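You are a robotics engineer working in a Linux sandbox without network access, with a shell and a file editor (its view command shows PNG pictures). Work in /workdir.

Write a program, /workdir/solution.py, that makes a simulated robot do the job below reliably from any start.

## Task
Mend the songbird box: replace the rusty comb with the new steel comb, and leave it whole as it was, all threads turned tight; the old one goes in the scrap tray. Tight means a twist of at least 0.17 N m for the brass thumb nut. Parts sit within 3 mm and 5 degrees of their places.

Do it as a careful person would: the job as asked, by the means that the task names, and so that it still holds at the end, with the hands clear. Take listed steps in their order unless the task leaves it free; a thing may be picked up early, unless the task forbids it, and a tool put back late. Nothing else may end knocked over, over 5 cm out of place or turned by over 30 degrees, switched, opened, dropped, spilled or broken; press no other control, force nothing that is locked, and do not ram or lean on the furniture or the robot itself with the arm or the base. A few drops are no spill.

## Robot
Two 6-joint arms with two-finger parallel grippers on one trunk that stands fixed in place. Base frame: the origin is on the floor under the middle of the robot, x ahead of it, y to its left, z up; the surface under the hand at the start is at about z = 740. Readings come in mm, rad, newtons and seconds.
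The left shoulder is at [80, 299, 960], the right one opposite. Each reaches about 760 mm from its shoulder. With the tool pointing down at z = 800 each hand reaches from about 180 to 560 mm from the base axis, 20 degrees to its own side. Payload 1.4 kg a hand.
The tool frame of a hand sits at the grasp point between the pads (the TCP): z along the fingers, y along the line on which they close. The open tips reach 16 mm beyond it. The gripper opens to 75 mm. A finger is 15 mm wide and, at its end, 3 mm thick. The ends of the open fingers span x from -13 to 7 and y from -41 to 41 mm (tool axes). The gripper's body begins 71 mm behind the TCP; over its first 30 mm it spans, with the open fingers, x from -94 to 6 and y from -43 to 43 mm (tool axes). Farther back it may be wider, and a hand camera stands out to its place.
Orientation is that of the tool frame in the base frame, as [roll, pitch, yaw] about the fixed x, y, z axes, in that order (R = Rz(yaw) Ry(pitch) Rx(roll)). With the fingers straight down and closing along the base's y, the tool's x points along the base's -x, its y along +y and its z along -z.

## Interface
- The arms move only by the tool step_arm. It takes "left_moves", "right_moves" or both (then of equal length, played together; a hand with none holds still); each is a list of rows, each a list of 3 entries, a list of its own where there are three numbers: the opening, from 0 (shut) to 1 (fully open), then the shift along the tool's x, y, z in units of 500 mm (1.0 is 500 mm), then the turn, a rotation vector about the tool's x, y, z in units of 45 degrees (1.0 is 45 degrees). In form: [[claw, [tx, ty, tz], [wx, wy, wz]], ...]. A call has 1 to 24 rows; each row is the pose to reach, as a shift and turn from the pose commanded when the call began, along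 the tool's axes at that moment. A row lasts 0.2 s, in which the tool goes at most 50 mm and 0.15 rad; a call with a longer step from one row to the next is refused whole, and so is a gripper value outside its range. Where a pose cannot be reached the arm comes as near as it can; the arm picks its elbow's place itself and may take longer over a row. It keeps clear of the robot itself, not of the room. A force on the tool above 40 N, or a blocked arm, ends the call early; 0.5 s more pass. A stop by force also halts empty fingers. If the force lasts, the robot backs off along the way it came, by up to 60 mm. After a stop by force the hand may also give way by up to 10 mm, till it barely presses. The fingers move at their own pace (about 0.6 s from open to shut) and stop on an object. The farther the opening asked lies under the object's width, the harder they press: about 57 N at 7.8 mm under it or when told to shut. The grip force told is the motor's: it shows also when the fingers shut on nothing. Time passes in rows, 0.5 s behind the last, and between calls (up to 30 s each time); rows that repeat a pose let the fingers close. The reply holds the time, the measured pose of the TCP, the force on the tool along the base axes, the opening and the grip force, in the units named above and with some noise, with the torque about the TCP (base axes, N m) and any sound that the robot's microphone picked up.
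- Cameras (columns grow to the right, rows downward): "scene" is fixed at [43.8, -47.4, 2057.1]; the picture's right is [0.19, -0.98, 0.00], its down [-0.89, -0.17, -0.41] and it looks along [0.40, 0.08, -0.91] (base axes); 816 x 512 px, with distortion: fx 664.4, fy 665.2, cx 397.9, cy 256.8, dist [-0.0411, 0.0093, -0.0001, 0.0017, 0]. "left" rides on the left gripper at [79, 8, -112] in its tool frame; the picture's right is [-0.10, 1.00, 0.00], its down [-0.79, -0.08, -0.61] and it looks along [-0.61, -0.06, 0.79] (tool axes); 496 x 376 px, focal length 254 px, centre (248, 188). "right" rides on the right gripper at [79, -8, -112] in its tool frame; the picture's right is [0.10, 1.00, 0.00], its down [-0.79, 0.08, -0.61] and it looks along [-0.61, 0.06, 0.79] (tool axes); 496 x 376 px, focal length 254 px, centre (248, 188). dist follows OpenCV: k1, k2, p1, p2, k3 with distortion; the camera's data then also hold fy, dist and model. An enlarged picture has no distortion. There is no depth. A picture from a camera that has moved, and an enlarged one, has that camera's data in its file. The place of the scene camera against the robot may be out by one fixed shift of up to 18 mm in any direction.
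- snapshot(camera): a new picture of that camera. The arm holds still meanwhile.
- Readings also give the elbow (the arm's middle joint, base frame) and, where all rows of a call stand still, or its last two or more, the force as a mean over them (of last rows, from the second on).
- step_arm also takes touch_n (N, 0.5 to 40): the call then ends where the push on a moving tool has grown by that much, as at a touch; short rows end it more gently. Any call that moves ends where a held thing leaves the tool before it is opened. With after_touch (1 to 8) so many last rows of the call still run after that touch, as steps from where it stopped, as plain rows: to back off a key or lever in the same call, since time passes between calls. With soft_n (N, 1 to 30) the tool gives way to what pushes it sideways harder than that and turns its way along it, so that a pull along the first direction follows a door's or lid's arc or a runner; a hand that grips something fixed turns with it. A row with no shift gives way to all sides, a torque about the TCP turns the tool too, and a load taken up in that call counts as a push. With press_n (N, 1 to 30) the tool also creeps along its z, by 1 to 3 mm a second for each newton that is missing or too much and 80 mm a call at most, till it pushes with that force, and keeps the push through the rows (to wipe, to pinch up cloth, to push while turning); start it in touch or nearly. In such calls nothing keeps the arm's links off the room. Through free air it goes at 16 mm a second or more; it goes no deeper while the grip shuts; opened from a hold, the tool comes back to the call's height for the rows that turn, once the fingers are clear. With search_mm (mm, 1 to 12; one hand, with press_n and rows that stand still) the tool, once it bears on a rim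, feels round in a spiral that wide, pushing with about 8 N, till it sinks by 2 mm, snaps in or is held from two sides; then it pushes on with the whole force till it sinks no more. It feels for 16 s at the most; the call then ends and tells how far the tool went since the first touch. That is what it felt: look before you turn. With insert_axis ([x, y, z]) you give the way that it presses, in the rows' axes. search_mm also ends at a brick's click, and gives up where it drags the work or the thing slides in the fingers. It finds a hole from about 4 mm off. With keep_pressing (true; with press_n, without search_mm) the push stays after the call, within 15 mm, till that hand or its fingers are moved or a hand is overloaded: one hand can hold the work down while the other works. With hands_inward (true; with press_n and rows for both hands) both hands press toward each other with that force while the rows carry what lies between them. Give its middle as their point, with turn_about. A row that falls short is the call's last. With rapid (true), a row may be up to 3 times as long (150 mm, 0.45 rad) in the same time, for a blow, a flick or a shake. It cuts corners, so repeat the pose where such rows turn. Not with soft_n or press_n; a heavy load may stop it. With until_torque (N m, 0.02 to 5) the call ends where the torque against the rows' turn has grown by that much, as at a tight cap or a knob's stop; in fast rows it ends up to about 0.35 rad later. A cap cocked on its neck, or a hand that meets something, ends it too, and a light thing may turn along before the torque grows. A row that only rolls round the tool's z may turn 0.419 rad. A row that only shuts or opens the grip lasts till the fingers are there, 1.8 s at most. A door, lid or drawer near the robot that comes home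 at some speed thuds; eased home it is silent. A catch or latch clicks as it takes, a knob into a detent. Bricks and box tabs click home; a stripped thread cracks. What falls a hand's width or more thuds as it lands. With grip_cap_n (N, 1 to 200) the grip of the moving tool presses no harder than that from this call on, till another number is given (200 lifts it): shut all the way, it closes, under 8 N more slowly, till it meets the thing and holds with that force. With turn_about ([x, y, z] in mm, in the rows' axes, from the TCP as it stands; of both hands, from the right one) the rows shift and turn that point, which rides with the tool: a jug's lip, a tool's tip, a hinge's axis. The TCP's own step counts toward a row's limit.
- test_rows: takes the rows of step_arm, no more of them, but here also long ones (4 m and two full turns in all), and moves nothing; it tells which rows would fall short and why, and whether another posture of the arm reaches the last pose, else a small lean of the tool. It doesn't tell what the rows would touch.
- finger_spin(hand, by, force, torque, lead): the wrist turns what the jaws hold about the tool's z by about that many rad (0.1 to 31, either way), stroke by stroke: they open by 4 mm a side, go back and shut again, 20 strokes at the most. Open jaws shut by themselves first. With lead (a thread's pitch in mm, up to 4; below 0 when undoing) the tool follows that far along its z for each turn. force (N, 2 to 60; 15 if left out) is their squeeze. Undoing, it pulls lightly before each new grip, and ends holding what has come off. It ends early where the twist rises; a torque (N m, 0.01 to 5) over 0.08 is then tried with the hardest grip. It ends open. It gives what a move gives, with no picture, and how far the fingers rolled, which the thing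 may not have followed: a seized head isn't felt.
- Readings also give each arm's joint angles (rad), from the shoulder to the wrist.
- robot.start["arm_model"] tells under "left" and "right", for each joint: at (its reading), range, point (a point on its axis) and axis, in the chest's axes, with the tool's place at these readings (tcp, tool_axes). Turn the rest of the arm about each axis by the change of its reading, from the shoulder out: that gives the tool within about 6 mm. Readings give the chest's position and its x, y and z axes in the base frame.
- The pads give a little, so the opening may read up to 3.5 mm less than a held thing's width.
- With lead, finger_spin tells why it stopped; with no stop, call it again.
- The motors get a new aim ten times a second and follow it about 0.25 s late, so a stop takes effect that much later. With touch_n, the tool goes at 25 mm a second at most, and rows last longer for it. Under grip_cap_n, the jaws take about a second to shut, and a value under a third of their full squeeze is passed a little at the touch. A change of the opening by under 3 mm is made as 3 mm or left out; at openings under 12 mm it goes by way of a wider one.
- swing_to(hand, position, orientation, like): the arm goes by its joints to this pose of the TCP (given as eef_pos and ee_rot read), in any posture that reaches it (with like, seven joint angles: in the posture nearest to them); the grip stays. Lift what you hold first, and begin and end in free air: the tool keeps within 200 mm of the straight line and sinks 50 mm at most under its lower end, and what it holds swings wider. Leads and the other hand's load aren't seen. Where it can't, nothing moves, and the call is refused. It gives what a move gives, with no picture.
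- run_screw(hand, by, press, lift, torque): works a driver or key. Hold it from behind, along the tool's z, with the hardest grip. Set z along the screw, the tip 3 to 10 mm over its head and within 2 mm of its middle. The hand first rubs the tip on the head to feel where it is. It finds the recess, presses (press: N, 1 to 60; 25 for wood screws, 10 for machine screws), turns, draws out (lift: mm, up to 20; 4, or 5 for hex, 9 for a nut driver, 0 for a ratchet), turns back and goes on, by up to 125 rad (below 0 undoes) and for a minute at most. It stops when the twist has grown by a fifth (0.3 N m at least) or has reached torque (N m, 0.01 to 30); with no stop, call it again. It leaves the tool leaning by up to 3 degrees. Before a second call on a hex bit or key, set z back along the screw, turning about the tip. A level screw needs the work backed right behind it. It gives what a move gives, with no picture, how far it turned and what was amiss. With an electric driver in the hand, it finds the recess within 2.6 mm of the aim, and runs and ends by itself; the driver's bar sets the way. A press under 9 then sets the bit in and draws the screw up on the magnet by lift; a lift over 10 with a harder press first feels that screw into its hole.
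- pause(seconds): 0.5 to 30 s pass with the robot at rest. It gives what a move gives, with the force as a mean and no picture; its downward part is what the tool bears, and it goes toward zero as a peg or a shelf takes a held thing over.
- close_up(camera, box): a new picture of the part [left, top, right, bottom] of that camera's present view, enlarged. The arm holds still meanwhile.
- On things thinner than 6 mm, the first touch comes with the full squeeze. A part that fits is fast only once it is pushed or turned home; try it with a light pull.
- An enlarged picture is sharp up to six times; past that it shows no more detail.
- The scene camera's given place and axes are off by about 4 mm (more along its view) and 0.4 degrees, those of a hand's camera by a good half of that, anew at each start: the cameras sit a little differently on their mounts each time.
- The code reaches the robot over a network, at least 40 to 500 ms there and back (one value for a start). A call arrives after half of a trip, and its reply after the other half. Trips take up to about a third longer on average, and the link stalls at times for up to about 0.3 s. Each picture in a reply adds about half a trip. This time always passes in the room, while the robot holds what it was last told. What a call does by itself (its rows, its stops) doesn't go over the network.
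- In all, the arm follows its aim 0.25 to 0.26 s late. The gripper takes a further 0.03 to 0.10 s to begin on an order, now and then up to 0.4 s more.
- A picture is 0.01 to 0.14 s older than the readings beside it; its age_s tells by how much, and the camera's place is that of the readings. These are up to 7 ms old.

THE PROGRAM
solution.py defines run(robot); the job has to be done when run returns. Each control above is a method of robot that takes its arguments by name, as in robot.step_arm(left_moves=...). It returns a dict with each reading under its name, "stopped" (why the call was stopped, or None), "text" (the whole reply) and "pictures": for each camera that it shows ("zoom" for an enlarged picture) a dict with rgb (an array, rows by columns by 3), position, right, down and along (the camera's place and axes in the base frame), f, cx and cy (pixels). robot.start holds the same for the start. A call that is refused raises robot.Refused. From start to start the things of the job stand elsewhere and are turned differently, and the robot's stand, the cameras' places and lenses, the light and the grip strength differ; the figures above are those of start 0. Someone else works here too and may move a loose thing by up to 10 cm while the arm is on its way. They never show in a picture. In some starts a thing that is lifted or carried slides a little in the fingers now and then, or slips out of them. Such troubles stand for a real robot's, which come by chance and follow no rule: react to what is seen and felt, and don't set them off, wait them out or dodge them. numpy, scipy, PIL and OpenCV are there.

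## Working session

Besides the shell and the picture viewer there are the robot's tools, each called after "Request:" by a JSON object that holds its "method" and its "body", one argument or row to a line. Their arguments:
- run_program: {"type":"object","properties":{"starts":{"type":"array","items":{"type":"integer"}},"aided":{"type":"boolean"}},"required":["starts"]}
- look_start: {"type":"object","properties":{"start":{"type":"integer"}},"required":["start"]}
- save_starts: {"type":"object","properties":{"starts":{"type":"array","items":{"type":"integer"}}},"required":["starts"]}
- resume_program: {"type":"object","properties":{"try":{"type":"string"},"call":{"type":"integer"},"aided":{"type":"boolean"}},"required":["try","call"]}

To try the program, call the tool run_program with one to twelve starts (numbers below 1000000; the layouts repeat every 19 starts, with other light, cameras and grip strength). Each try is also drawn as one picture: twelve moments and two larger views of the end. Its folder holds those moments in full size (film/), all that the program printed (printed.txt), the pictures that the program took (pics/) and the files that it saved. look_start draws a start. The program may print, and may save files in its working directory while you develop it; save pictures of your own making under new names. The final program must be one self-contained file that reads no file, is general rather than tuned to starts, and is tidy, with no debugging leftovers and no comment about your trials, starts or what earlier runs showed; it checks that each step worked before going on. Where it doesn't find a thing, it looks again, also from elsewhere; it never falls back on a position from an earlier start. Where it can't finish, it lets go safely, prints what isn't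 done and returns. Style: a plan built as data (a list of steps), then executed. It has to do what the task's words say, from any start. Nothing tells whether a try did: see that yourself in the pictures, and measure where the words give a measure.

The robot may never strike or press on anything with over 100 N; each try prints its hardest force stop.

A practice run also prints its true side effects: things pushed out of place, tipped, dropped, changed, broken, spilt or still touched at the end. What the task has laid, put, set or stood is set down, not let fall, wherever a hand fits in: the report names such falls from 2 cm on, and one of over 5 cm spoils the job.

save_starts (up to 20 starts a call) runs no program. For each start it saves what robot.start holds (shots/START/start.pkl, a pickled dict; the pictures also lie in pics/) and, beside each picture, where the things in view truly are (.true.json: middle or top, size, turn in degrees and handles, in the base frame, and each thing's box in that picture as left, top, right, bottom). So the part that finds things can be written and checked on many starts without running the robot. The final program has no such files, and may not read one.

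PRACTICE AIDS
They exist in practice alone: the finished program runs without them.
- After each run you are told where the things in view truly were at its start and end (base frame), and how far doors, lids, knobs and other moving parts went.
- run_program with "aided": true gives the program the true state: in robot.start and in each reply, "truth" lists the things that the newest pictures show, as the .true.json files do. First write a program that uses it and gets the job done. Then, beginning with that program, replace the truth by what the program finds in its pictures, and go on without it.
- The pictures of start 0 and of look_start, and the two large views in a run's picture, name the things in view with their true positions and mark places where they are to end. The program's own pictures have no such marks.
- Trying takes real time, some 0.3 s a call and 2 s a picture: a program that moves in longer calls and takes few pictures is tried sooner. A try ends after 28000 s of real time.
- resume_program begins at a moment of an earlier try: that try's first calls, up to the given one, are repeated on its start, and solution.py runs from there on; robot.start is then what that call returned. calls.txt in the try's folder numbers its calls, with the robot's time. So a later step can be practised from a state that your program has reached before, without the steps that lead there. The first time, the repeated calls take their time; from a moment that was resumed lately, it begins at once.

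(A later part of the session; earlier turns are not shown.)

```bash
cd /workdir && cat src/f_look.py src/g_handle.py
```

```text
# ---------------------------------------------------------------- seeing and finding

OUTLOOKS = [(560, 220, 480), (580, 440, 380), (560, 20, 400), (560, 240, 340), (350, 440, 380), (350, 220, 380),
            (350, 0, 380), (420, 600, 380)]


class Lookout(Bench):
    def shape(self, name, without=None):
        """A thing's shape; the box's includes those of its parts that show."""
        if name != "box":
            return THINGS[name].shape
        outside = [n for n in self.seated if n in ("cover", "dome") or n == "bird" and "dome" not in self.seated]
        names, shape = (outside, BASE + POST) if "cover" in self.seated else (self.seated, BASE + POST + WORKS)
        return shape + [piece for n in names if n != without for piece in placed(PARTS[n].shape, self.seated[n])]

    def pictures(self, name, focus=None, radius=55):
        """Views of a thing: a close-up of a small one; of a large one the whole picture and a close-up of focus."""
        arm, thing = self.arm, THINGS[name]
        T, cov, _ = self.calibration.expect(name, arm.q, arm.reading)
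        if thing.radius < 60:
            return [arm.close_up(apply(T, thing.middle), thing.radius + 6 + 2 * np.sqrt(cov[0, 0] + cov[1, 1]))]
        return [arm.view()] + ([] if focus is None else [arm.close_up(apply(T, focus), radius)])

    def sight(self, name, views, without=None, least=0.36):
        """Lays a thing's shape onto the views and, if it fits, corrects its place and the hand's."""
        arm = self.arm
        T, cov, H = self.calibration.expect(name, arm.q, arm.reading)
        others = [(PARTS[self.held].shape, self.hold)] if self.held else []
        if without:
            others.append((PARTS[without].shape, T @ self.seated[without]))
        fit = Fit(views, self.shape(name, without), T, cov, others)
        fit.good = fit.share > least and fit.count > 40
        if fit.good:
            self.calibration.learn(fit, H)
        return fit

    def expect_at_place(self, name, views):
        if not self.sight(name, views).good:
            self.lose(name, self.places[name][:3, 3])
            raise Trouble(f"the {name} is not where it was")

    def look_at(self, name):
        """Looks at a thing where it is, on the box or off it."""
        if name in self.seated:
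            self.expect_at_place("box", self.pictures("box", apply(self.seated[name], (0, 0, PARTS[name].grip))))
        else:
            self.expect_at_place(name, self.pictures(name))

    def inspect(self, views=None):
        """Measures how the held part sits in the fingers, which it may have slid in."""
        arm, part = self.arm, PARTS[self.held]
        views = views or [arm.view() if part.radius > 60 else arm.close_up(apply(self.hold, part.middle), part.radius + 8)]
        carry = adjoint(inv(self.hold) @ pose((0, 0, 10)))
        roll = spread(0, (0, 0, 4 if self.held == "bird" else 0))
        fit, slid, far = (Fit(views, part.shape, self.hold, carry @ cov @ carry.T + roll) for cov in (
            spread((0.8, 0.5, 0.8), 0.35), spread((3, 1, 3), (1.5, 5, 1.5)), spread((6, 1, 6), (2, 15, 2))))
        for other in (slid, far):
            if other.score > fit.score + 0.1 * other.count:
                fit = other
        if fit.share > 0.36:
            self.hold = fit.T
        return fit

    def learn_camera(self):
        """Finds where the hand's camera sits from the outline of the fingers."""
        arm = self.arm
        arm.set_opening(45)
        views = [arm.view(bare=True), arm.view([160, 120, 336, 253], bare=True)]
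        fit = Fit(views[:1], finger_outline(arm.width), np.eye(4), spread(2.5, 0.2))
        fit = Fit(views, finger_outline(arm.width), fit.T, spread(1.5, 0.2))
        if fit.share < 0.45:
            raise Trouble("the hand's camera does not show the fingers")
        arm.mount = inv(fit.T) @ arm.mount
        return fit

    def view_from(self, target, distance, turn=0.0, pitch=20.0):
        """Goes where the camera shows the target clear of the fingers, as nearly as asked as the arm can."""
        options = [(abs(p - pitch) + abs(d - distance) / 5 + abs(t - turn) / 2, p, d, t) for p in range(0, 46, 5)
                   for d in distance * np.array([0.8, 1, 1.2, 1.5]) for t in {turn, turn / 2, 0}]
        for _, p, d, t in sorted(options):
            axes = tool((0, 0, 0), self.bearing(target) + t, p)[:3, :3]
            hand = pose(target - axes @ (d * np.array([-0.36, -0.06, 0.93]) + [79, 8, -112]), axes)
            if hand[0, 3] < 600 and hand[2, 3] > TABLE + (130 if self.lost else 0) and self.arm.room(hand) > 0.05 \
                    and self.clearance([hand]) > 30:
                self.travel(hand)
                return True
        return False

    def scan(self, name, view, centre, tiles, count):
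        """The likeliest distinct poses of a thing that lies on the table round centre, by the edges in the view."""
        thing, shape, back = THINGS[name], self.shape(name), inv(self.arm.T)
        radius = np.linalg.norm(np.maximum(thing.high, -thing.low)[:2])
        rows, tile = [], 130
        if tiles == 1:
            view = view.reduced(max(1, int(radius / 28 * view.f / np.linalg.norm(apply(back, centre) - view.mount[:3, 3]))))
        for index in np.ndindex(tiles, tiles):
            middle = np.r_[centre[:2] + (np.array(index) - (tiles - 1) / 2) * tile, TABLE + 6 * (name == "steel comb")]
            scale = np.linalg.norm(apply(back, middle) - view.mount[:3, 3]) / view.f
            slack = max(radius / 16, 1.3 * scale)
            steps = np.arange(-tile / 2, tile / 2, 1.4 * slack)
            spots = middle + np.stack(np.meshgrid(steps, steps, [0]), axis=-1).reshape(-1, 3)
            spots = spots[view.shows(view.pixels(apply(back, spots))) & (spots[:, 0] > NEAR_EDGE - 30)
                          & (np.linalg.norm(spots[:, :2] - self.shoulder, axis=1) < REACH)]
            turns = int(thing.symmetry * DEG * radius / (2 * slack)) + 1 if len(spots) else 0
            for yaw in np.linspace(-thing.symmetry / 2, thing.symmetry / 2, turns, endpoint=False):
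                T = level(*spots.mean(axis=0), yaw)
                marks = Marks(view, shape, back @ T, (), 2 * slack / scale, whole=True)
                value = marks.likeness(back @ T, apply(inv(T), spots), round(2 * slack / scale) / 2)
                rows.append((value.max(), level(*spots[value.argmax()], yaw)))
        found = []
        for _, T in sorted(rows, key=lambda row: -row[0]):
            if len(found) < count and all(
                    np.linalg.norm(T[:3, 3] - other[:3, 3]) > (40 if tiles > 1 else radius / 4)
                    or tiles == 1 and abs(wrap(heading(T) - heading(other), thing.symmetry or 1)) > 25 for other in found):
                found.append(T)
        return found

    def masked_view(self):
        """A picture in which the things whose places are known are blanked out."""
        back = inv(self.arm.T)
        hidden = [apply(back @ self.where(name), box_points(low, high, 999))
                  for name in self.known() for low, high in THINGS[name].bulk]
        if self.held:
            hidden.append(apply(self.hold, box_points(PARTS[self.held].low, PARTS[self.held].high, 999)))
        view = self.arm.view()
        view.blank([corners for corners in hidden if apply(inv(view.mount), corners)[:, 2].min() > 30])
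        return view

    def identify(self, name, guess):
        """The best fit of a thing about the guess, in a close-up."""
        arm, thing, fits = self.arm, THINGS[name], []
        view = arm.close_up(apply(inv(arm.T) @ guess, thing.middle), 1.2 * thing.radius + 25)
        for T in self.scan(name, view, guess[:3, 3], 1, 4):
            self.suppose(name, T)
            fits.append(Fit([view], self.shape(name), *self.calibration.expect(name, arm.q, arm.reading)[:2]))
            log("    guess", txt(T), "->", txt(arm.T @ fits[-1].T), f"{fits[-1].merit:.2f}", fits[-1].count) #dev
            if fits[-1].merit > 0.62:
                break
        return max(fits, key=lambda fit: fit.merit, default=Fit([], [], guess, spread(1, 1), search=False))

    def suppose(self, name, T, loose=1.0):
        """Notes a thing as about at T; a part may lie askew, the box and the tray stand flat on the table."""
        if name in PARTS:
            self.calibration.place(name, T, spread((4, 4, 5), (7, 7, 6)))
        else:
            self.calibration.place(name, level(*T[:2, 3], TABLE, heading(T)), spread((8 * loose, 8 * loose, 0.3), (0.03, 0.03, 6)))

    def confirm(self, name, T):
        """Goes nearer and to another side, and takes the thing as found if it shows there too."""
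        middle = apply(T, THINGS[name].middle)
        self.suppose(name, T)
        self.lying.add(name)
        last = self.lost.pop(name)
        self.view_from(middle, 190 + 1.1 * THINGS[name].radius, turn=25 if middle[1] < self.shoulder[1] else -25)
        fit = self.identify(name, T)
        if fit.merit > (0.5 if name.endswith("comb") else 0.4):
            self.suppose(name, self.arm.T @ fit.T, loose=4)
            if self.sight(name, fit.views).good:
                return True
        self.lose(name, last)
        return False

    def find(self, name):
        """Searches the table for a thing, first where it was last seen."""
        last = self.lost.setdefault(name, None)
        outlooks = OUTLOOKS if last is None else [(*last[:2], 400)] + sorted(
            OUTLOOKS, key=lambda outlook: np.linalg.norm(last[:2] - outlook[:2]))
        if not self.held:
            self.arm.opening = 0
        for x, y, distance in outlooks:
            target, fits = np.array([x, y, TABLE]), []
            if self.view_from(target, distance, pitch=np.interp(x, (300, 560), (5, 25))):
                for guess in self.scan(name, self.masked_view(), target, 5, 6):
                    fits.append(self.identify(name, guess))
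                    if fits[-1].merit > 0.55:
                        break
            best = max(fits, key=lambda fit: fit.merit, default=None)
            if best and best.merit > 0.36 and self.confirm(name, self.arm.T @ best.T):
                return
        raise Trouble(f"the {name} is nowhere to be seen")

    def survey_box(self):
        """Looks at the box from several sides, which also shows how the hand is off its readings."""
        for turn, pitch in ((-40, 15), (10, 35), (55, 20)):
            self.view_from(apply(self.places["box"], (0, 0, 70)), 325, turn, pitch)
            self.look_at("box")


# ---------------------------------------------------------------- taking and setting down

class Handling(Lookout):
    def approach(self, name, grasp):
        """Brings the open fingers down round a part, looking at it on the way."""
        arm, part = self.arm, PARTS[name]
        above = part.high[2] - part.floor
        arm.opening = part.width + 13
        self.travel(raised(self.where(name) @ grasp, above + 35))
        self.look_at(name)
        for height, pace in ((above + 4, 15), (0, 8)):
            arm.go(raised(self.where(name) @ grasp, height), pace=pace)
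            self.check()
            self.look_at(name)
        arm.settle(self.where(name) @ grasp, within=1.2, tries=3)

    def grip(self, name):
        arm, part = self.arm, PARTS[name]
        arm.set_opening(0, grip_cap_n=part.squeeze)
        if abs(arm.width - part.width) > 2.5:
            raise Trouble(f"the fingers missed the {name}")

    def carry(self, name, hand):
        """Notes that the part, gripped with the hand at that pose, is squared up by the pads and goes with them."""
        part, hold = PARTS[name], inv(hand) @ self.where(name)
        pinch = apply(hold, (0, 0, part.grip))
        across = hold[:3, 1] if name.endswith(("comb", "bar")) else unit([0, 1, 0] - hold[1, 2] * hold[:3, 2])
        square = rot(np.cross(across, [0, np.sign(across[1]), 0]) / np.sinc(np.arccos(min(1, abs(across[1]))) / np.pi))
        self.held, self.hold = name, pose(pinch * [1, 0, 1], square) @ pose(-pinch) @ hold
        self.seated.pop(name, None)
        self.lying.discard(name)

    def lift(self, name, height):
        """Grips a part and lifts it straight up; the pull grows by steps till the part comes."""
        arm = self.arm
        self.grip(name)
        start = arm.T
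        for pull in range(12, 110, 8):
            arm.go(raised(start, pull), pace=4, rest=2)
            if arm.T[2, 3] - start[2, 3] > 7 or arm.stopped:
                break
        else:
            arm.go(start, pace=8)
            raise Trouble(f"the {name} does not come off")
        self.carry(name, start)
        self.check()
        arm.go(raised(start, max(height, arm.T[2, 3] - start[2, 3])), pace=8)
        self.check()
        self.inspect()

    def take_off(self, name):
        part = PARTS[name]
        self.approach(name, part.grasp(part.yaw, part.pitch, along=part.along))
        self.lift(name, part.free + 15)

    def usable(self, hand, width, ignore=(), room=0.1, gap=8):
        """Whether the hand can go straight down to this pose, within its reach and clear of the things around."""
        hands = [raised(hand, height) for height in (0, 45)]
        return self.gap(self.cloud(hands, width), ignore) > gap and all(self.arm.room(T) > room for T in hands)

    def choose_grasp(self, name):
        """The most natural way to take a part that lies on the table."""
        part, place = PARTS[name], self.where(name)
        bearing = self.bearing(place[:3, 3])
        turns = range(0, 360, 15) if part.symmetry == 0 else (0, 180)
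        keeps_turn = name in ("steel comb", "bird", "cover", "bar")
        options = [(3 * abs(bank) + 4 * abs(skew) + abs(pitch - part.pitch) + abs(along - part.along)
                    + (70 * (turn != 0) if keeps_turn else abs(wrap(heading(place) + turn - bearing)) / 5),
                    part.yaw + turn + skew, pitch, bank, along)
                   for turn in turns for pitch in {part.pitch, 0, 22, 30, 36, 42} for bank in (0, -8, 8, -16, 16)
                   for skew in ((0, -15, 15, -30, 30) if name in ("bird", "cover") else (0,))
                   for along in ({part.along, -20, 0} if name.endswith(("comb", "bar")) else (0,))]
        for room, gap in ((0.12, 8), (0.02, 2)):
            for _, yaw, pitch, bank, along in sorted(options):
                grasp = part.grasp(yaw, pitch, bank, along)
                if abs(wrap(heading(place) + yaw - bearing)) < 140 \
                        and self.cloud([place @ grasp], part.width + 13)[:, 2].min() > TABLE - 1 \
                        and self.usable(place @ grasp, part.width + 13, [name], room, gap):
                    return grasp
        raise Trouble(f"the {name} lies out of reach")

    def pick_up(self, name):
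        self.approach(name, self.choose_grasp(name))
        self.lift(name, 25)

    def lower(self, goal, lag=5.0, most=25.0):
        """Lowers the held part to the goal and on till something bears it; tells by how much it ends above it."""
        arm, hand = self.arm, goal @ inv(self.hold)
        for depth in np.arange(lag + 2, most + 1, 5):
            arm.go(raised(hand, -depth), pace=4, rest=2)
            self.check()
            if arm.T[2, 3] - hand[2, 3] + depth > lag:
                break
        return arm.T[2, 3] - hand[2, 3]

    def let_go(self):
        """Eases off the push, opens and rises clear; gives the pose where the part was left."""
        arm, part = self.arm, PARTS[self.held]
        arm.glide([raised(arm.reading, -1)], pace=5)
        left = arm.T @ self.hold
        arm.set_opening(part.width + 11)
        self.held = None
        arm.go(raised(arm.T, part.high[2] - part.floor + 12), pace=8)
        return left

    def set_down(self, spot):
        """Stands the held part at a spot on a level surface, and sees that it stands there."""
        name = self.held
        self.travel(raised(spot, 25) @ inv(self.hold))
        self.inspect()
        self.arm.go(raised(spot, 8) @ inv(self.hold), pace=8, rest=0)
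        if self.lower(spot) > 9:
            raise Trouble(f"something is in the way of the {name}")
        left = self.let_go()
        self.lying.add(name)
        flat = spot[2, 3] == TABLE
        self.calibration.place(name, level(*left[:2, 3], TABLE if flat else TABLE + TRAY_FLOOR, heading(left)),
                               spread((4, 4, 0.2), (0.1, 0.1, 3)) if flat else spread((4, 4, 1), (1, 1, 3)))
        self.look_at(name)

    def lanes(self):
        """Points that the hand will sweep where it has to work low: at the comb's seat, the tray and the new comb."""
        old, new, tray = PARTS["rusty comb"], PARTS["steel comb"], self.places["tray"][:3, 3]
        hands = [self.places["box"] @ old.seat @ old.grasp(0, old.pitch, along=old.along),
                 level(*tray, self.bearing(tray)) @ old.grasp(0, old.pitch, along=old.along)]
        if "steel comb" in self.lying:
            place = self.places["steel comb"]
            hands += [place @ new.grasp(turn, 40) for turn in (0, 180)
                      if abs(wrap(heading(place) + turn - self.bearing(place[:3, 3]))) < 110]
        return self.cloud(hands, 30)

    def parking(self, grasp=None):
        """A free spot for the held part, near the box and out of the hand's way; it also allows the given grasp."""
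        part, lanes = PARTS[self.held], self.lanes()
        body, holds = box_points(part.low, part.high, 25), [inv(self.hold)] + ([] if grasp is None else [grasp])
        options = []
        for x, y, turn in itertools.product(range(250, 451, 25), range(-30, 571, 30), range(-90, 91, 30)):
            spot = level(x, y, TABLE, self.bearing(np.array([x, y])) + turn - facing(holds[0]))
            turns = [abs(wrap(facing(spot @ hand) - self.bearing(spot[:3, 3]))) for hand in holds]
            if max(turns) < 100:
                options.append((np.linalg.norm(spot[:2, 3] - self.places["box"][:2, 3]) + sum(turns), len(options), spot))
        for margin in (45, 25, 10):
            for _, _, spot in sorted(options):
                points = apply(spot, body)
                if points[:, 0].min() > NEAR_EDGE and self.gap(points) > margin and part.gap(spot, lanes) > margin * 0.6 \
                        and all(self.usable(spot @ hand, part.width + 13, room=0.15, gap=margin * 0.6) for hand in holds):
                    return spot
        raise Trouble(f"there is no room to put the {self.held} down")

    def tray_spot(self):
        """The held comb's pose in the tray, its far end raised only if the hand can't reach otherwise."""
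        part, middle = PARTS[self.held], self.places["tray"][:3, 3]
        back = level(0, 0, 0, -facing(inv(self.hold))) @ pose((0, -part.middle[1], 0))
        heel = pose((part.low[0], 0, 0))
        for tilt, turn in itertools.product(range(0, 33, 4), (0, -15, 15, -30, 30)):
            spot = level(*middle[:2], TABLE + TRAY_FLOOR, self.bearing(middle) + turn) \
                @ heel @ pose(axes=rot([0, -tilt * DEG, 0])) @ inv(heel) @ back
            if self.usable(spot @ inv(self.hold), part.width + 11, ["tray"], room=0.01):
                return spot
        raise Trouble("the tray is out of reach")
```

```bash
cd /workdir && cat src/h_fit.py src/y_plan.py
```

```text
# ---------------------------------------------------------------- fitting parts on the box

class Fitting(Handling):
    def height_over(self, seat):
        return (inv(self.places["box"] @ seat) @ self.arm.T @ self.hold)[2, 3]

    def hand_over(self, seat, height):
        return raised(self.places["box"] @ seat, height) @ inv(self.hold)

    def seat_for_held(self, yaw=None):
        """The held part's seat; a round part's is turned so that the hand faces along yaw."""
        part = PARTS[self.held]
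        turn = (part.yaw if yaw is None else yaw) - facing(inv(self.hold))
        return part.seat @ level(0, 0, 0, 0 if part.symmetry else turn)

    def held_handily(self):
        """Whether the held part can go on the box as it is gripped."""
        part, seat = PARTS[self.held], self.seat_for_held()
        hand = seat @ inv(self.hold)
        bank, pitch = np.arcsin(abs(hand[2, 1])) / DEG, np.arcsin(-hand[2, 0]) / DEG
        return abs(wrap(facing(hand) - part.yaw)) < 20 and bank < 10 and abs(pitch - part.pitch) < 12 \
            and all(self.arm.room(self.hand_over(seat, height)) > 0.05 for height in (0, part.free + 16))

    def line_up(self, seat):
        """Measures the box and the held part in the same pictures; the cover hides the box."""
        part = PARTS[self.held]
        if self.held == "cover":
            self.inspect()
            return
        views = self.pictures("box", apply(seat, (0, 0, part.entry)), min(part.radius + 12, 60))
        self.inspect(views)
        self.expect_at_place("box", views)

    def peer_round(self, seat):
        """Measures the box from both sides of the held cover."""
        for side in (-1, 1):
            self.travel(self.hand_over(pose((-70, 175 * side, 0)) @ seat, PARTS["cover"].free))
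            self.expect_at_place("box", [self.arm.view()])

    def feel_down(self, seat, depth):
        """Lowers the held part till it is within depth of its seat, circling ever wider where it catches."""
        arm, part, radii = self.arm, PARTS[self.held], [1.5, 2.5, 3.5, 5]
        height, caught = self.height_over(seat), False
        while height > depth:
            goal = arm.as_read(self.hand_over(seat, min(height, part.entry) - (7 if height > part.entry - 4 else 10)))
            if not caught:
                arm.glide([goal], pace=2.5, rest=2)
            elif radii:
                radius = radii.pop(0)
                arm.send([pose(radius * np.array([np.cos(a), np.sin(a), 0])) @ goal @ level(0, 0, 0, 0.4 * radius * np.sin(2 * a))
                          for a in np.arange(11) * 0.75] + [goal] * 2)
            else:
                return False
            self.check()
            height, caught = self.height_over(seat), self.height_over(seat) > height - 1.5
            log(f"    height {height:.1f}") #dev
        return True

    def thread_on(self, seat, depth):
        """Brings the held part onto what takes it, till it is within depth of its seat."""
        arm, part = self.arm, PARTS[self.held]
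        if self.held == "cover":
            self.peer_round(seat)
        self.travel(self.hand_over(seat, part.free + 16))
        self.line_up(seat)
        for attempt in range(3):
            arm.go(self.hand_over(seat, part.entry + 5), pace=8)
            self.check()
            self.line_up(seat)
            arm.settle(self.hand_over(seat, part.entry + 3), within=0.7, tries=4)
            if self.feel_down(seat, depth):
                return
        raise Trouble(f"the {self.held} does not go on")

    def snap_home(self, seat):
        """Pushes the held part ever harder till it is heard to take."""
        arm = self.arm
        for push in range(8, 125, 6):
            arm.go(self.hand_over(seat, -push), pace=3, rest=2)
            if re.search("snap|click", arm.text):
                return
            self.check()
            if arm.force[2] > 33:
                break
        arm.go(self.hand_over(seat, 0), pace=6)
        raise Trouble(f"the {self.held} does not click home")

    def gauge(self, name, cov):
        """Measures a part on the box; gives its pose beside its seat, or None if it doesn't show there."""
        part, seat = PARTS[name], self.seated[name]
        views = self.pictures("box", apply(seat, part.middle), np.clip(part.radius + 12, 45, 60))
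        box = self.sight("box", views, without=name)
        fit = Fit(views, part.shape, box.T @ seat, cov, [(self.shape("box", name), box.T)])
        log(f"    gauge {name} share {fit.share:.2f} n {fit.count}", as_nudge(inv(box.T @ seat) @ fit.T) / SIX) #dev
        return inv(box.T @ seat) @ fit.T if box.good and fit.share > 0.36 and fit.count > 40 else None

    def check_seat(self, name):
        """Sees that a part sits in its place, from a second side if it doesn't seem to."""
        part, seat = PARTS[name], self.seated[name]
        for turn in (None, -20, 35):
            if turn:
                self.view_from(apply(self.where(name), part.middle), 170 + 1.2 * part.radius, turn, 25)
            off = self.gauge(name, spread((1.2, 1.2, 2), (1, 1, 3)))
            if off is not None and np.linalg.norm(off[:3, 3]) < 2.5 and lean(off) < 2.5 \
                    and (abs(heading(off)) < 3.5 or not part.symmetry):
                return
        if off is None:
            self.lose(name, self.where(name)[:3, 3])
        else:
            self.seated[name] = seat @ off
        raise Trouble(f"the {name} does not sit in its place")

    # ------------------------------------------------------------ the nuts

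    def nut_pose(self, name, yaw, rise=0.0):
        part = PARTS[name]
        return raised(self.places["box"] @ self.seated.get(name, part.seat) @ part.grasp(yaw, part.pitch), rise)

    def nut_height(self, name):
        return self.seated[name][2, 3] - PARTS[name].seat[2, 3]

    def swing(self, name):
        """The widest range of headings through which the hand can turn a nut."""
        yaws = [yaw for yaw in range(-100, 91, 5) if self.arm.room(self.nut_pose(name, yaw)) > 0.13]
        if len(yaws) < 12:
            raise Trouble(f"the {name} is out of reach")
        return yaws[0], yaws[-1]

    def arc(self, name, start, end, step, rise=0.0):
        """The rows that turn the hand about a nut's axis; the last is repeated."""
        shares = [*np.linspace(0, 1, int(abs(end - start) / step) + 2)[1:], 1]
        return [self.arm.as_read(self.nut_pose(name, start + share * (end - start), rise * share)) for share in shares]

    def gauge_nut(self, name):
        """Measures how high a nut stands on its stud."""
        off = self.gauge(name, spread((0.2, 0.2, 1.2), 0.1))
        if off is None:
            self.lose(name, self.where(name)[:3, 3])
            raise Trouble(f"the {name} is not on its stud")
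        self.seated[name] = raised(self.seated[name], off[2, 3])
        log(f"    nut height {self.nut_height(name):.2f}") #dev

    def reach_round(self, name, start):
        """Sets the open fingers round a nut, facing along start."""
        part = PARTS[name]
        self.approach(name, part.grasp(0, part.pitch))
        for here, there in ((0, -start), (-start, start)) if start < 0 else ((0, start),):
            self.arm.send(self.arc(name, here, np.clip(there, *self.swing(name)), 20), rapid=True)
            self.gauge_nut(name)

    def swing_back(self, name, here, start):
        """Lets go of a nut and turns the hand back for the next stroke."""
        rows = [self.arm.as_read(self.nut_pose(name, here))] * 2 + self.arc(name, here, start, 24)
        self.arm.send(rows, [0] + [PARTS[name].width + 11] * (len(rows) - 1), rapid=True)
        self.check()

    def unscrew(self, name):
        """Turns a nut off stroke by stroke; near the thread's end, a light pull after each tells whether it is free."""
        arm, (start, end) = self.arm, self.swing(name)
        rise = THREAD_PITCH * (end - start) / 360
        self.reach_round(name, start)
        for count in range(int(9 / rise)):
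            turn = [arm.aim] + self.arc(name, start, end, 18, rise)
            arm.send(turn, [0] * len(turn), rapid=True, grip_cap_n=200)
            self.check()
            if abs(arm.width - PARTS[name].width) > 2.5:
                raise Trouble(f"the fingers missed the {name}")
            self.seated[name] = raised(self.seated[name], rise)
            loose = self.nut_height(name) > 4.3
            if loose:
                low = arm.T
                arm.go(raised(low, 13), pace=6, rest=2)
                if arm.T[2, 3] - low[2, 3] > 7:
                    self.carry(name, low)
                    arm.go(raised(low, 25), pace=8)
                    self.check()
                    self.inspect()
                    return
            self.swing_back(name, end, start)
            if loose or count % 3 == 0:
                self.gauge_nut(name)
        raise Trouble(f"the {name} does not come off")

    def start_nut(self):
        """Sets the held nut on its stud and gives it a first turn."""
        arm, name, part = self.arm, self.held, PARTS[self.held]
        end, start = self.swing(name)
        seat = self.seat_for_held(start)
        self.thread_on(seat, 7.5)
        self.lower(self.places["box"] @ raised(seat, 4.5))
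        turn = [arm.as_read(self.hand_over(seat @ level(0, 0, 0, a), 0)) for a in np.linspace(0, end - start, 20)]
        arm.send(turn + turn[-1:], rapid=True, until_torque=0.25)
        height, here = self.height_over(seat), facing(inv(self.places["box"]) @ arm.T)
        self.held, self.seated[name] = None, raised(part.seat, np.clip(height, 4, 5))
        self.swing_back(name, here, start)

    def wind(self, name, start, end):
        """One stroke that ends where the nut resists and then twists it up step by step; tells whether it is tight."""
        arm, tight = self.arm, False
        self.grip(name)
        arm.send(self.arc(name, start, end, 10, THREAD_PITCH * (end - start) / 360), rapid=True, until_torque=0.2)
        yaw = facing(inv(self.places["box"]) @ arm.T)
        self.seated[name] = raised(self.seated[name], THREAD_PITCH * (yaw - start) / 360)
        resists = "torque" in (arm.stopped or "")
        while resists and yaw > end + 4 and not tight:
            yaw -= 6
            arm.glide([arm.as_read(self.nut_pose(name, yaw))], rest=3)
            self.check()
            tight = arm.torque[2] > TIGHT
        self.swing_back(name, yaw, yaw if tight else start)
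        return tight

    def run_down(self, name):
        """Turns a nut that is on its stud down till it is tight."""
        end, start = self.swing(name)
        for count in range(int(8 * 360 / THREAD_PITCH / (start - end))):
            if count % 3 == 0:
                self.gauge_nut(name)
            if self.wind(name, start, end):
                self.gauge_nut(name)
                self.arm.go(raised(self.arm.T, 30), pace=8)
                if self.nut_height(name) < 2.2:
                    return
                break
        self.cocked.add(name)
        raise Trouble(f"the {name} does not run down its thread")


# ---------------------------------------------------------------- the job

class Job(Fitting):
    """The steps of the job. Each can be begun again from wherever a trouble left it."""

    def __init__(self, robot):
        super().__init__(robot)
        self.cocked = set()

    def get_ready(self):
        Arm(self.robot, "right").go(tool((280, -330, 1000)))
        self.arm.go(tool((300, 400, 1000)), tool((300, 420, 900), 50))
        self.learn_camera()
        self.arm.go(tool((300, 400, 1000)))

    def locate(self, name):
        if name not in self.lying:
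            self.find(name)
        if name == "box":
            self.survey_box()

    def fetch(self, name):
        if name in self.lying:
            self.pick_up(name)
        elif name in self.seated:
            (self.unscrew if name.endswith("nut") else self.take_off)(name)

    def put_aside(self, name):
        self.fetch(name)
        self.set_down(self.parking())

    def scrap(self, name):
        self.fetch(name)
        self.view_from(self.places["tray"][:3, 3], 270, turn=25, pitch=28)
        self.look_at("tray")
        spot = self.tray_spot()
        self.travel(raised(spot, 45) @ inv(self.hold))
        self.look_at("tray")
        self.set_down(self.tray_spot())
        if np.any(np.abs(apply(inv(self.places["tray"]) @ self.where(name), PARTS[name].middle)[:2]) > (35, 25)):
            raise Trouble(f"the {name} is not in the tray")

    def fetch_to_fit(self, name):
        """Takes a part, and takes it anew from the table if the first grip doesn't suit the box."""
        part = PARTS[name]
        self.fetch(name)
        if not self.held_handily():
            self.set_down(self.parking(part.grasp(part.yaw, part.pitch)))
            self.pick_up(name)

    def put_on(self, name):
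        self.fetch_to_fit(name)
        seat = self.seat_for_held()
        if name == "bird":
            self.thread_on(seat, 6)
            self.snap_home(seat)
        else:
            self.thread_on(seat, 2.8)
            self.lower(self.places["box"] @ seat)
        self.let_go()
        self.seated[name] = seat
        self.check_seat(name)

    def screw_on(self, name):
        if name in self.seated and name not in self.cocked:
            self.reach_round(name, self.swing(name)[1])
        else:
            self.fetch_to_fit(name)
            self.cocked.discard(name)
            self.start_nut()
        self.run_down(name)

    def withdraw(self):
        self.travel(tool((300, 400, 1000)))

    def get_clear(self):
        """Brings the hand straight up out of whatever it was at, with what it holds or else open."""
        arm = self.arm
        if not self.held:
            arm.glide([arm.reading], pace=6)
            arm.set_opening(min(FULL_OPENING, max(arm.width, 17) + 11))
        rise = 15 + (PARTS[self.held].free if self.held else 45)
        if arm.T[2, 3] < TABLE + 260:
            arm.go(raised(arm.T, rise), pace=8)

    def recover(self):
        self.get_clear()
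        for name in sorted(self.lost, key=list(THINGS).index):
            self.find(name)

    def stand_down(self):
        """Puts down what the hand holds and takes the hand away."""
        for action in (self.get_clear, lambda: self.held and self.set_down(self.parking()), self.withdraw):
            with contextlib.suppress(Trouble, self.robot.Refused):
                action()


PLAN = [
    ("get the arms and the hand's camera ready", Job.get_ready),
    *[(f"find the {name}", Job.locate, name) for name in ("box", "tray", "steel comb")],
    *[(f"take the {name} off", Job.put_aside, name) for name in ("dome", "bird", "cover", "near nut", "far nut", "bar")],
    ("put the rusty comb in the scrap tray", Job.scrap, "rusty comb"),
    *[(f"put the {name} on", Job.put_on, name) for name in ("steel comb", "bar")],
    *[(f"turn the {name} on tight", Job.screw_on, name) for name in ("far nut", "near nut")],
    *[(f"put the {name} on", Job.put_on, name) for name in ("cover", "bird", "dome")],
    ("take the hand clear", Job.withdraw),
]
ATTEMPTS = 5


def attempt(job, text, action, *arguments):
    """Does one step, again after a trouble; tells whether it was done."""
    for count in range(ATTEMPTS):
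        try:
            if count:
                job.recover()
            action(job, *arguments)
            return True
        except (Trouble, job.robot.Refused) as trouble:
            print(f"{text}: {trouble}")
            log("!! TROUBLE", text, trouble) #dev
    return False


def run(robot):
    job = Job(robot)
    for index, step in enumerate(PLAN):
        if not attempt(job, *step):
            job.stand_down()
            print("Not done:", "; ".join(text for text, *_ in PLAN[index:]))
            return
    print("The box is mended and whole, and the rusty comb lies in the scrap tray.")
```

```bash
cd /workdir && cat src/z_dev.py; echo ------; cat t6.py; echo ------; cat dv.py; echo -----; cat fits.py; echo ----; cat lastpics.py; nproc; free -g
```

```text
import pickle, os, sys, time, traceback
np.set_printoptions(precision=2,suppress=True,linewidth=170)
SIX=np.array([1,1,1,DEG,DEG,DEG])
def realtime():
    open('.t','w').write('x'); return os.stat('.t').st_mtime
class Rec:
    "dev only: logs every call"
    def __init__(s,robot,n=0):
        s.r=robot; s.start=robot.start; s.Refused=robot.Refused
        s.L=[('start',{},s.strip(s.start),None)]; s.n=n; s.f=open('dbg.txt','w'); s.np=0; s.t0=realtime(); s.fits=[]; s.truth={}
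        s.note(s.start)
    def note(s,r):
        if r.get('truth'): s.last_truth=r['truth']
        for t in r.get('truth') or []: s.truth[t['name']]=t
    def strip(s,r):
        d={k:v for k,v in r.items() if k!='pictures'}; d['pics']=r.get('pictures',{}); return d
    def __getattr__(s,name):
        def call(**kw):
            s.n+=1
            r=getattr(s.r,name)(**kw); s.note(r)
            s.L.append((name if name not in('snapshot','close_up') else 'snap',kw,s.strip(r),None))
            if 'left_eef_pos' in r:
                extra=[l for l in r['text'].split('\n') if not l.startswith(('left_','right_','chest','t:','left joints','right joints'))]
                o={k:v for k,v in kw.items() if not k.endswith('_moves') and k not in('rapid','grip_cap_n')}
                s.log(f"#{s.n} {len(kw.get('left_moves',kw.get('right_moves',[])))}r {o or ''} t={r['t']:.0f} p={r['left_eef_pos']} F={np.round(r.get('left_mean force',r['left_contact_force']),1).tolist()} Tz={r['left_ft_torque'][2]} w={r['left_gripper_width']} {' | '.join(extra)}")
            else: s.np+=1
            return r
        return call
    def log(s,*a): print(*a,file=s.f,flush=True)
    def save(s):
        pickle.dump(s.L,open('log.pkl','wb')); pickle.dump(freeze(s.fits),open('fits.pkl','wb'))
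def freeze(o,memo=None):
    memo={} if memo is None else memo
    if isinstance(o,Rec): return ('@robot',)
    if id(o) in memo: return memo[id(o)][0]
    if isinstance(o,dict):
        d={}; memo[id(o)]=(d,o); d.update({k:freeze(v,memo) for k,v in o.items() if k not in('reply','cache','tone')}); return d
    if isinstance(o,(list,tuple)): return type(o)(freeze(v,memo) for v in o)
    if globals().get(type(o).__name__) is type(o) and hasattr(o,'__dict__'):
        d={'@':type(o).__name__}; memo[id(o)]=(d,o); d['v']=freeze(o.__dict__,memo); return d
    return o
def thaw(o,robot=None,memo=None):
    memo={} if memo is None else memo
    if isinstance(o,tuple) and len(o)==1 and isinstance(o[0],str) and o[0]=='@robot': return robot
    if id(o) in memo: return memo[id(o)]
    if isinstance(o,dict) and '@' in o:
        x=object.__new__(globals()[o['@']]); memo[id(o)]=x; x.__dict__.update(thaw(o['v'],robot,memo)); return x
    if isinstance(o,dict):
        d={}; memo[id(o)]=d; d.update({k:thaw(v,robot,memo) for k,v in o.items()}); return d
    if isinstance(o,(list,tuple)): return type(o)(thaw(v,robot,memo) for v in o)
    return o
REC=[None]
def log(*a): REC[0].log(*a)
_view=Arm.view
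def _v(self,*a,**k):
    v=_view(self,*a,**k); v.index=REC[0].np-1; return v
def _wrapfit(cls,name):
    f=getattr(cls,name)
    def g(self,*a,**k):
        r=f(self,*a,**k); F=r
        if isinstance(F,Fit):
            what=a[0] if a and isinstance(a[0],str) else self.held
            log(f"  {name} {what} fit{len(REC[0].fits)} pic{[getattr(v,'index',-1) for v in F.views]} share={F.share:.2f} n={F.count} d={as_nudge(inv(F.guess)@F.T)/SIX}")
            REC[0].fits.append(dict(what=what,views=[(getattr(v,'index',-1),v.mount) for v in F.views],width=self.arm.width,shape=F.shape,others=F.others,guess=F.guess,prior=F.prior,T=F.T,hand=self.arm.T))
        else: log(f"  {name} {[x for x in a if isinstance(x,(str,int,float))]} -> {r}")
        return r
    setattr(cls,name,g)
def txt(T): return f'({T[0,3]:.0f},{T[1,3]:.0f},{T[2,3]:.0f},{heading(T):.0f}|{lean(T):.0f})'
def dev_run(robot,steps,resume=None,until=None):
    Arm.view=_v
    for n in ('sight','inspect','learn_camera','lower'): _wrapfit(Job,n)
    for n in ('parking','tray_spot'):
        def g(self,*a,f=getattr(Job,n),n=n):
            t=time.process_time(); r=f(self,*a); log(f"  {n} -> {txt(r)} hand {facing(r@inv(self.hold)):.0f} {time.process_time()-t:.1f}s"); return r
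        setattr(Job,n,g)
    first=0
    if resume:
        ck=pickle.load(open(f'/workdir/runs/{resume[0]}/ck_{resume[1]}.pkl','rb'))
        rec=REC[0]=Rec(robot,ck['n']); job=thaw(ck['job'],rec); first=int(str(resume[1]).split('r')[0]); job.outlines={}
    else:
        rec=REC[0]=Rec(robot); job=Job(rec)
    now=[first]; rcv=Job.recover
    def ck(tag,text):
        job.outlines={}; pickle.dump(dict(n=rec.n,job=freeze(job)),open(f'ck_{tag}.pkl','wb'))
        log(f"== step {tag} at call {rec.n} real {realtime()-rec.t0:.0f}s cpu {time.process_time():.0f}s: {text}")
    def recover(self): ck(f'{now[0]}r{rec.n}','recover'); rcv(self)
    Job.recover=recover
    try:
        if resume and 'r' in str(resume[1]):
            try: job.recover()
            except Trouble as e: log('!! TROUBLE',e)
        for i,step in list(enumerate(steps))[first:until]:
            now[0]=i; ck(i,step[0])
            if not attempt(job,*step):
                job.stand_down(); print('NOT DONE',step[0]); break
        else: ck(i+1,'end'); print('done')
    except Exception:
        log(traceback.format_exc()); print(traceback.format_exc()[-600:])
    finally: rec.save()
------
"offline: parking spots, grasps and tray spots for all layouts"
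from dv import *
import sys
class R: pass
def truth_of(n):
    t=json.load(open(glob.glob(f'shots/{n}/pics/*scene*.true.json')[0])); t=t if isinstance(t,list) else t['things']
    return {x['name']:x for x in t if 'centre' in x}
for n in eval(sys.argv[1]):
    r=R(); r.start=pickle.load(open(f'shots/{n}/start.pkl','rb')); job=Job(r); t=truth_of(n); c=job.calibration; t0=time.time()
    c.place('box',level(*t['songbird box']['centre'][:2],740),spread(1,1)); c.place('tray',level(*t['scrap tray']['centre'][:2],740,t['scrap tray']['yaw']+90),spread(1,1))
    s=t['steel comb']; c.place('steel comb',level(*s['centre'][:2],s['centre'][2]-6.5,s['yaw']+90)@pose((0,11.7,0)),spread(1,1)); job.lying={'box','tray','steel comb'}
    out=[]
    def hold(name,g): job.held,job.hold=name,inv(g); job.seated.pop(name,None); job.lying.discard(name)
    def put(spot): name=job.held; c.place(name,spot,spread(1,1)); job.lying.add(name); job.held=None
    try:
        for name in ("dome", "bird", "cover", "near nut", "far nut", "bar"):
            p=PARTS[name]; hold(name,p.grasp(p.yaw,p.pitch)); sp=job.parking(); out.append(f"{name[:4]}({sp[0,3]:.0f},{sp[1,3]:.0f},{facing(sp@inv(job.hold)):.0f})"); put(sp)
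        p=PARTS['rusty comb']; hold('rusty comb',p.grasp(0,p.pitch,along=p.along)); sp=job.tray_spot(); out.append('tray'+txt(sp)); put(sp)
        g=job.choose_grasp('steel comb'); hold('steel comb',g); out.append(f"comb yaw {facing(g):.0f} pitch {np.arcsin(-g[2,0])/DEG:.0f} bank {np.arcsin(g[2,1])/DEG:.0f} x {g[0,3]:.0f} {job.held_handily()}")
        if not job.held_handily(): sp=job.parking(PARTS['steel comb'].grasp(0,15)); out.append(txt(sp))
    except Trouble as e: out.append(str(e))
    print(n,txt(job.places['box'])[:8],*out,f'{time.time()-t0:.0f}s')
------
"dev helpers on top of src/"
import glob,pickle,json,time
for _f in sorted(glob.glob('/workdir/src/[a-y]_*.py')): exec(compile(open(_f).read(),_f,'exec'))
from mont import mont
np.set_printoptions(precision=2,suppress=True,linewidth=170)
def bright(im,g=0.55): return (255*(im/255.)**g).astype(np.uint8)
def campose(p): return pose(p['position'],Rotation.from_matrix(np.array([p['right'],p['down'],p['along']]).T).as_matrix())
def readpose(r,side='left'): return pose(r[side+'_eef_pos'],Rotation.from_euler('xyz',r[side+'_ee_rot']).as_matrix())
def overlay(view,items,k=2,others=(),im=None,gap=3):
    if im is None:
        im=bright(view.rgb[:,:,::-1]); im=np.where(view.free[...,None]>0,im,im*0.7+[40,0,0]).astype(np.uint8)
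        im=cv2.resize(im,None,fx=k,fy=k,interpolation=cv2.INTER_CUBIC)
    cols=[(0,255,0),(0,0,255),(255,255,0),(255,0,255),(0,255,255),(255,128,0)]
    for i,(shape,T) in enumerate(items):
        m=Marks(view,shape,T,list(others),gap)
        for u in view.pixels(apply(T,m.points)):
            u=np.round((u+0.5)*k-0.5).astype(int)
            if 0<=u[1]<im.shape[0] and 0<=u[0]<im.shape[1]: im[u[1],u[0]]=cols[i%6]
            if k>1: cv2.circle(im,tuple(u),1,cols[i%6],-1) if k>2 else None
    return im
def shots(run):
    L=pickle.load(open(f'/workdir/runs/{run}/log.pkl','rb')); S=[]
    for l in L:
        if 'left_eef_pos' in l[2]: last=l[2]
        if l[0] in('snap','zoom'): S.append((list(l[2]['pics'].values())[0],last,l))
    return L[0][2],S
def fingers(w):
    out=[]
    for s in(-1,1):
        P=np.array([[7,0,16],[7,2,16],[-9,0,16],[7,4,-5],[-25,0,-5],[-50,0,-35],[-94,0,-66],[7,0,-66],[7,25,-66],[7,24,-55],[-94,25,-66]],float)
        P[:,1]=s*(P[:,1]+w/2); out.append(P)
    out.append(np.array([[8,w/2-34,-64],[8,w/2+27,-64],[8,w/2+27,-85],[8,w/2-34,-85],[-30,w/2-34,-64],[-30,w/2+27,-64]],float))
    out.append(np.array([[8,-46,-72],[8,46,-72],[8,46,-120],[8,-46,-120]],float))
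    return out
def paramfit(data,make,par,free,rounds=(4,3,2,2),pose_sigma=(5,3),show=True,par_sigma=3):
    """data: list of (view,key,arg,others); poses dict key->T given as par['_T']; make(par,arg)->shape"""
    from scipy.spatial import cKDTree
    Ts=par['_T']; keys=list(Ts); T0=dict(Ts); p0=np.array([par[k] for k in free],float)
    def dense(view,shape,T,step):
        eye=apply(inv(T),view.mount[:3,3])
        return [e[0] for part in shape for e in part.edges(eye,step)]
    for reach in rounds:
        Js=[];offs=[];ws=[]
        for view,key,arg,others in data:
            T=Ts[key]; shape=make(par,arg); m=Marks(view,shape,T,others,3)
            if len(m.points)<3: continue
            off,w,rates=m.measure(T,reach)
            J=np.zeros((len(off),len(free)+6*len(keys))); i=len(free)+6*keys.index(key); J[:,i:i+6]=rates
            px=view.pixels(apply(T,m.points))
            def dist(shape):
                E=dense(view,shape,T,0.1); out=np.zeros(len(px))
                for e in np.unique(m.edge_of):
                    if e>=len(E): continue
                    sel=m.edge_of==e; u=view.pixels(apply(T,E[e])); nn=cKDTree(u).query(px[sel])[1]
                    out[sel]=((u[nn]-px[sel])*m.normal[sel]).sum(1)
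                return out
            d0=dist(shape)
            for j,k in enumerate(free):
                J[:,j]=np.clip((dist(make({**par,k:par[k]+0.1},arg))-d0)/0.1,-40,40)
            Js.append(J);offs.append(off);ws.append(w)
        J=np.vstack(Js);off=np.concatenate(offs);w0=np.concatenate(ws)
        P=np.r_[np.full(len(free),1/par_sigma**2),np.tile(np.diag(np.linalg.inv(spread(*pose_sigma))),len(keys))]
        away=np.r_[[par[k] for k in free]-p0,np.concatenate([as_nudge(inv(T0[k])@Ts[k]) for k in keys])]
        x=np.zeros(J.shape[1])
        for _ in range(8):
            miss=off-J@x; w=0.3*w0/(1+(miss/(0.35*reach))**2)**2
            I=J.T@(J*w[:,None])+np.diag(P); x=np.linalg.solve(I,J.T@(w*off)-P*away)
        for j,k in enumerate(free): par[k]+=x[j]
        for i,k in enumerate(keys): Ts[k]=Ts[k]@nudge(x[len(free)+6*i:len(free)+6*i+6])
    sd=np.sqrt(np.diag(np.linalg.inv(I)))
    if show: print('share',round((w0*np.exp(-(miss/0.8)**2)).mean(),2),' '.join(f'{k}={par[k]:.2f}({sd[j]:.2f})' for j,k in enumerate(free)))
    return par
VERBOSE=[False]
def log(*a):
    if VERBOSE[0]: print(*a)
def txt(T): return f'({T[0,3]:.0f},{T[1,3]:.0f},{T[2,3]:.0f},{heading(T):.0f}|{lean(T):.0f})'
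-----
"fits.py RUN '[fit numbers]' cols width : overlays of logged fits (green = result, red = guess)"
import sys
from dv import *
exec(open('src/z_dev.py').read())
def load(run):
    st,S=shots(run); return S,thaw(pickle.load(open(f'runs/{run}/fits.pkl','rb')))
def views_of(S,f): return [View(S[i][0],M,gripper_bodies(f['width'])) for i,M in f['views']]
if __name__=='__main__':
    S,F=load(sys.argv[1]); ims=[]
    for k in eval(sys.argv[2]):
        f=F[k]
        for v in views_of(S,f)[-1 if len(sys.argv)>5 else 0:]:
            im=overlay(v,[(f['shape'],f['T'])],k=3,others=f['others'],gap=4); cv2.putText(im,f"fit {k} {f['what']}",(90,40),0,1.2,(255,255,255),2); ims.append(im)
    mont(ims,'v/a.png',int(sys.argv[3]),int(sys.argv[4]))
----
import sys
from dv import *
run=sys.argv[1]; sel=eval(sys.argv[2]); cols=int(sys.argv[3]) if len(sys.argv)>3 else 4
st,S=shots(run)
idx=list(range(len(S)))
idx=idx[sel] if isinstance(sel,slice) else [idx[i] for i in sel]
ims=[]
for i in idx:
    im=bright(S[i][0]['rgb'][:,:,::-1]).copy(); cv2.putText(im,f'pic {i}',(40,14),0,0.5,(255,255,255),1); ims.append(im)
mont(ims,'v/a.png',cols,int(sys.argv[4]) if len(sys.argv)>4 else None); print(len(S))
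2
               total        used        free      shared  buff/cache   available
Mem:               3           0           3           0           0           3
Swap:              0           0           0
```

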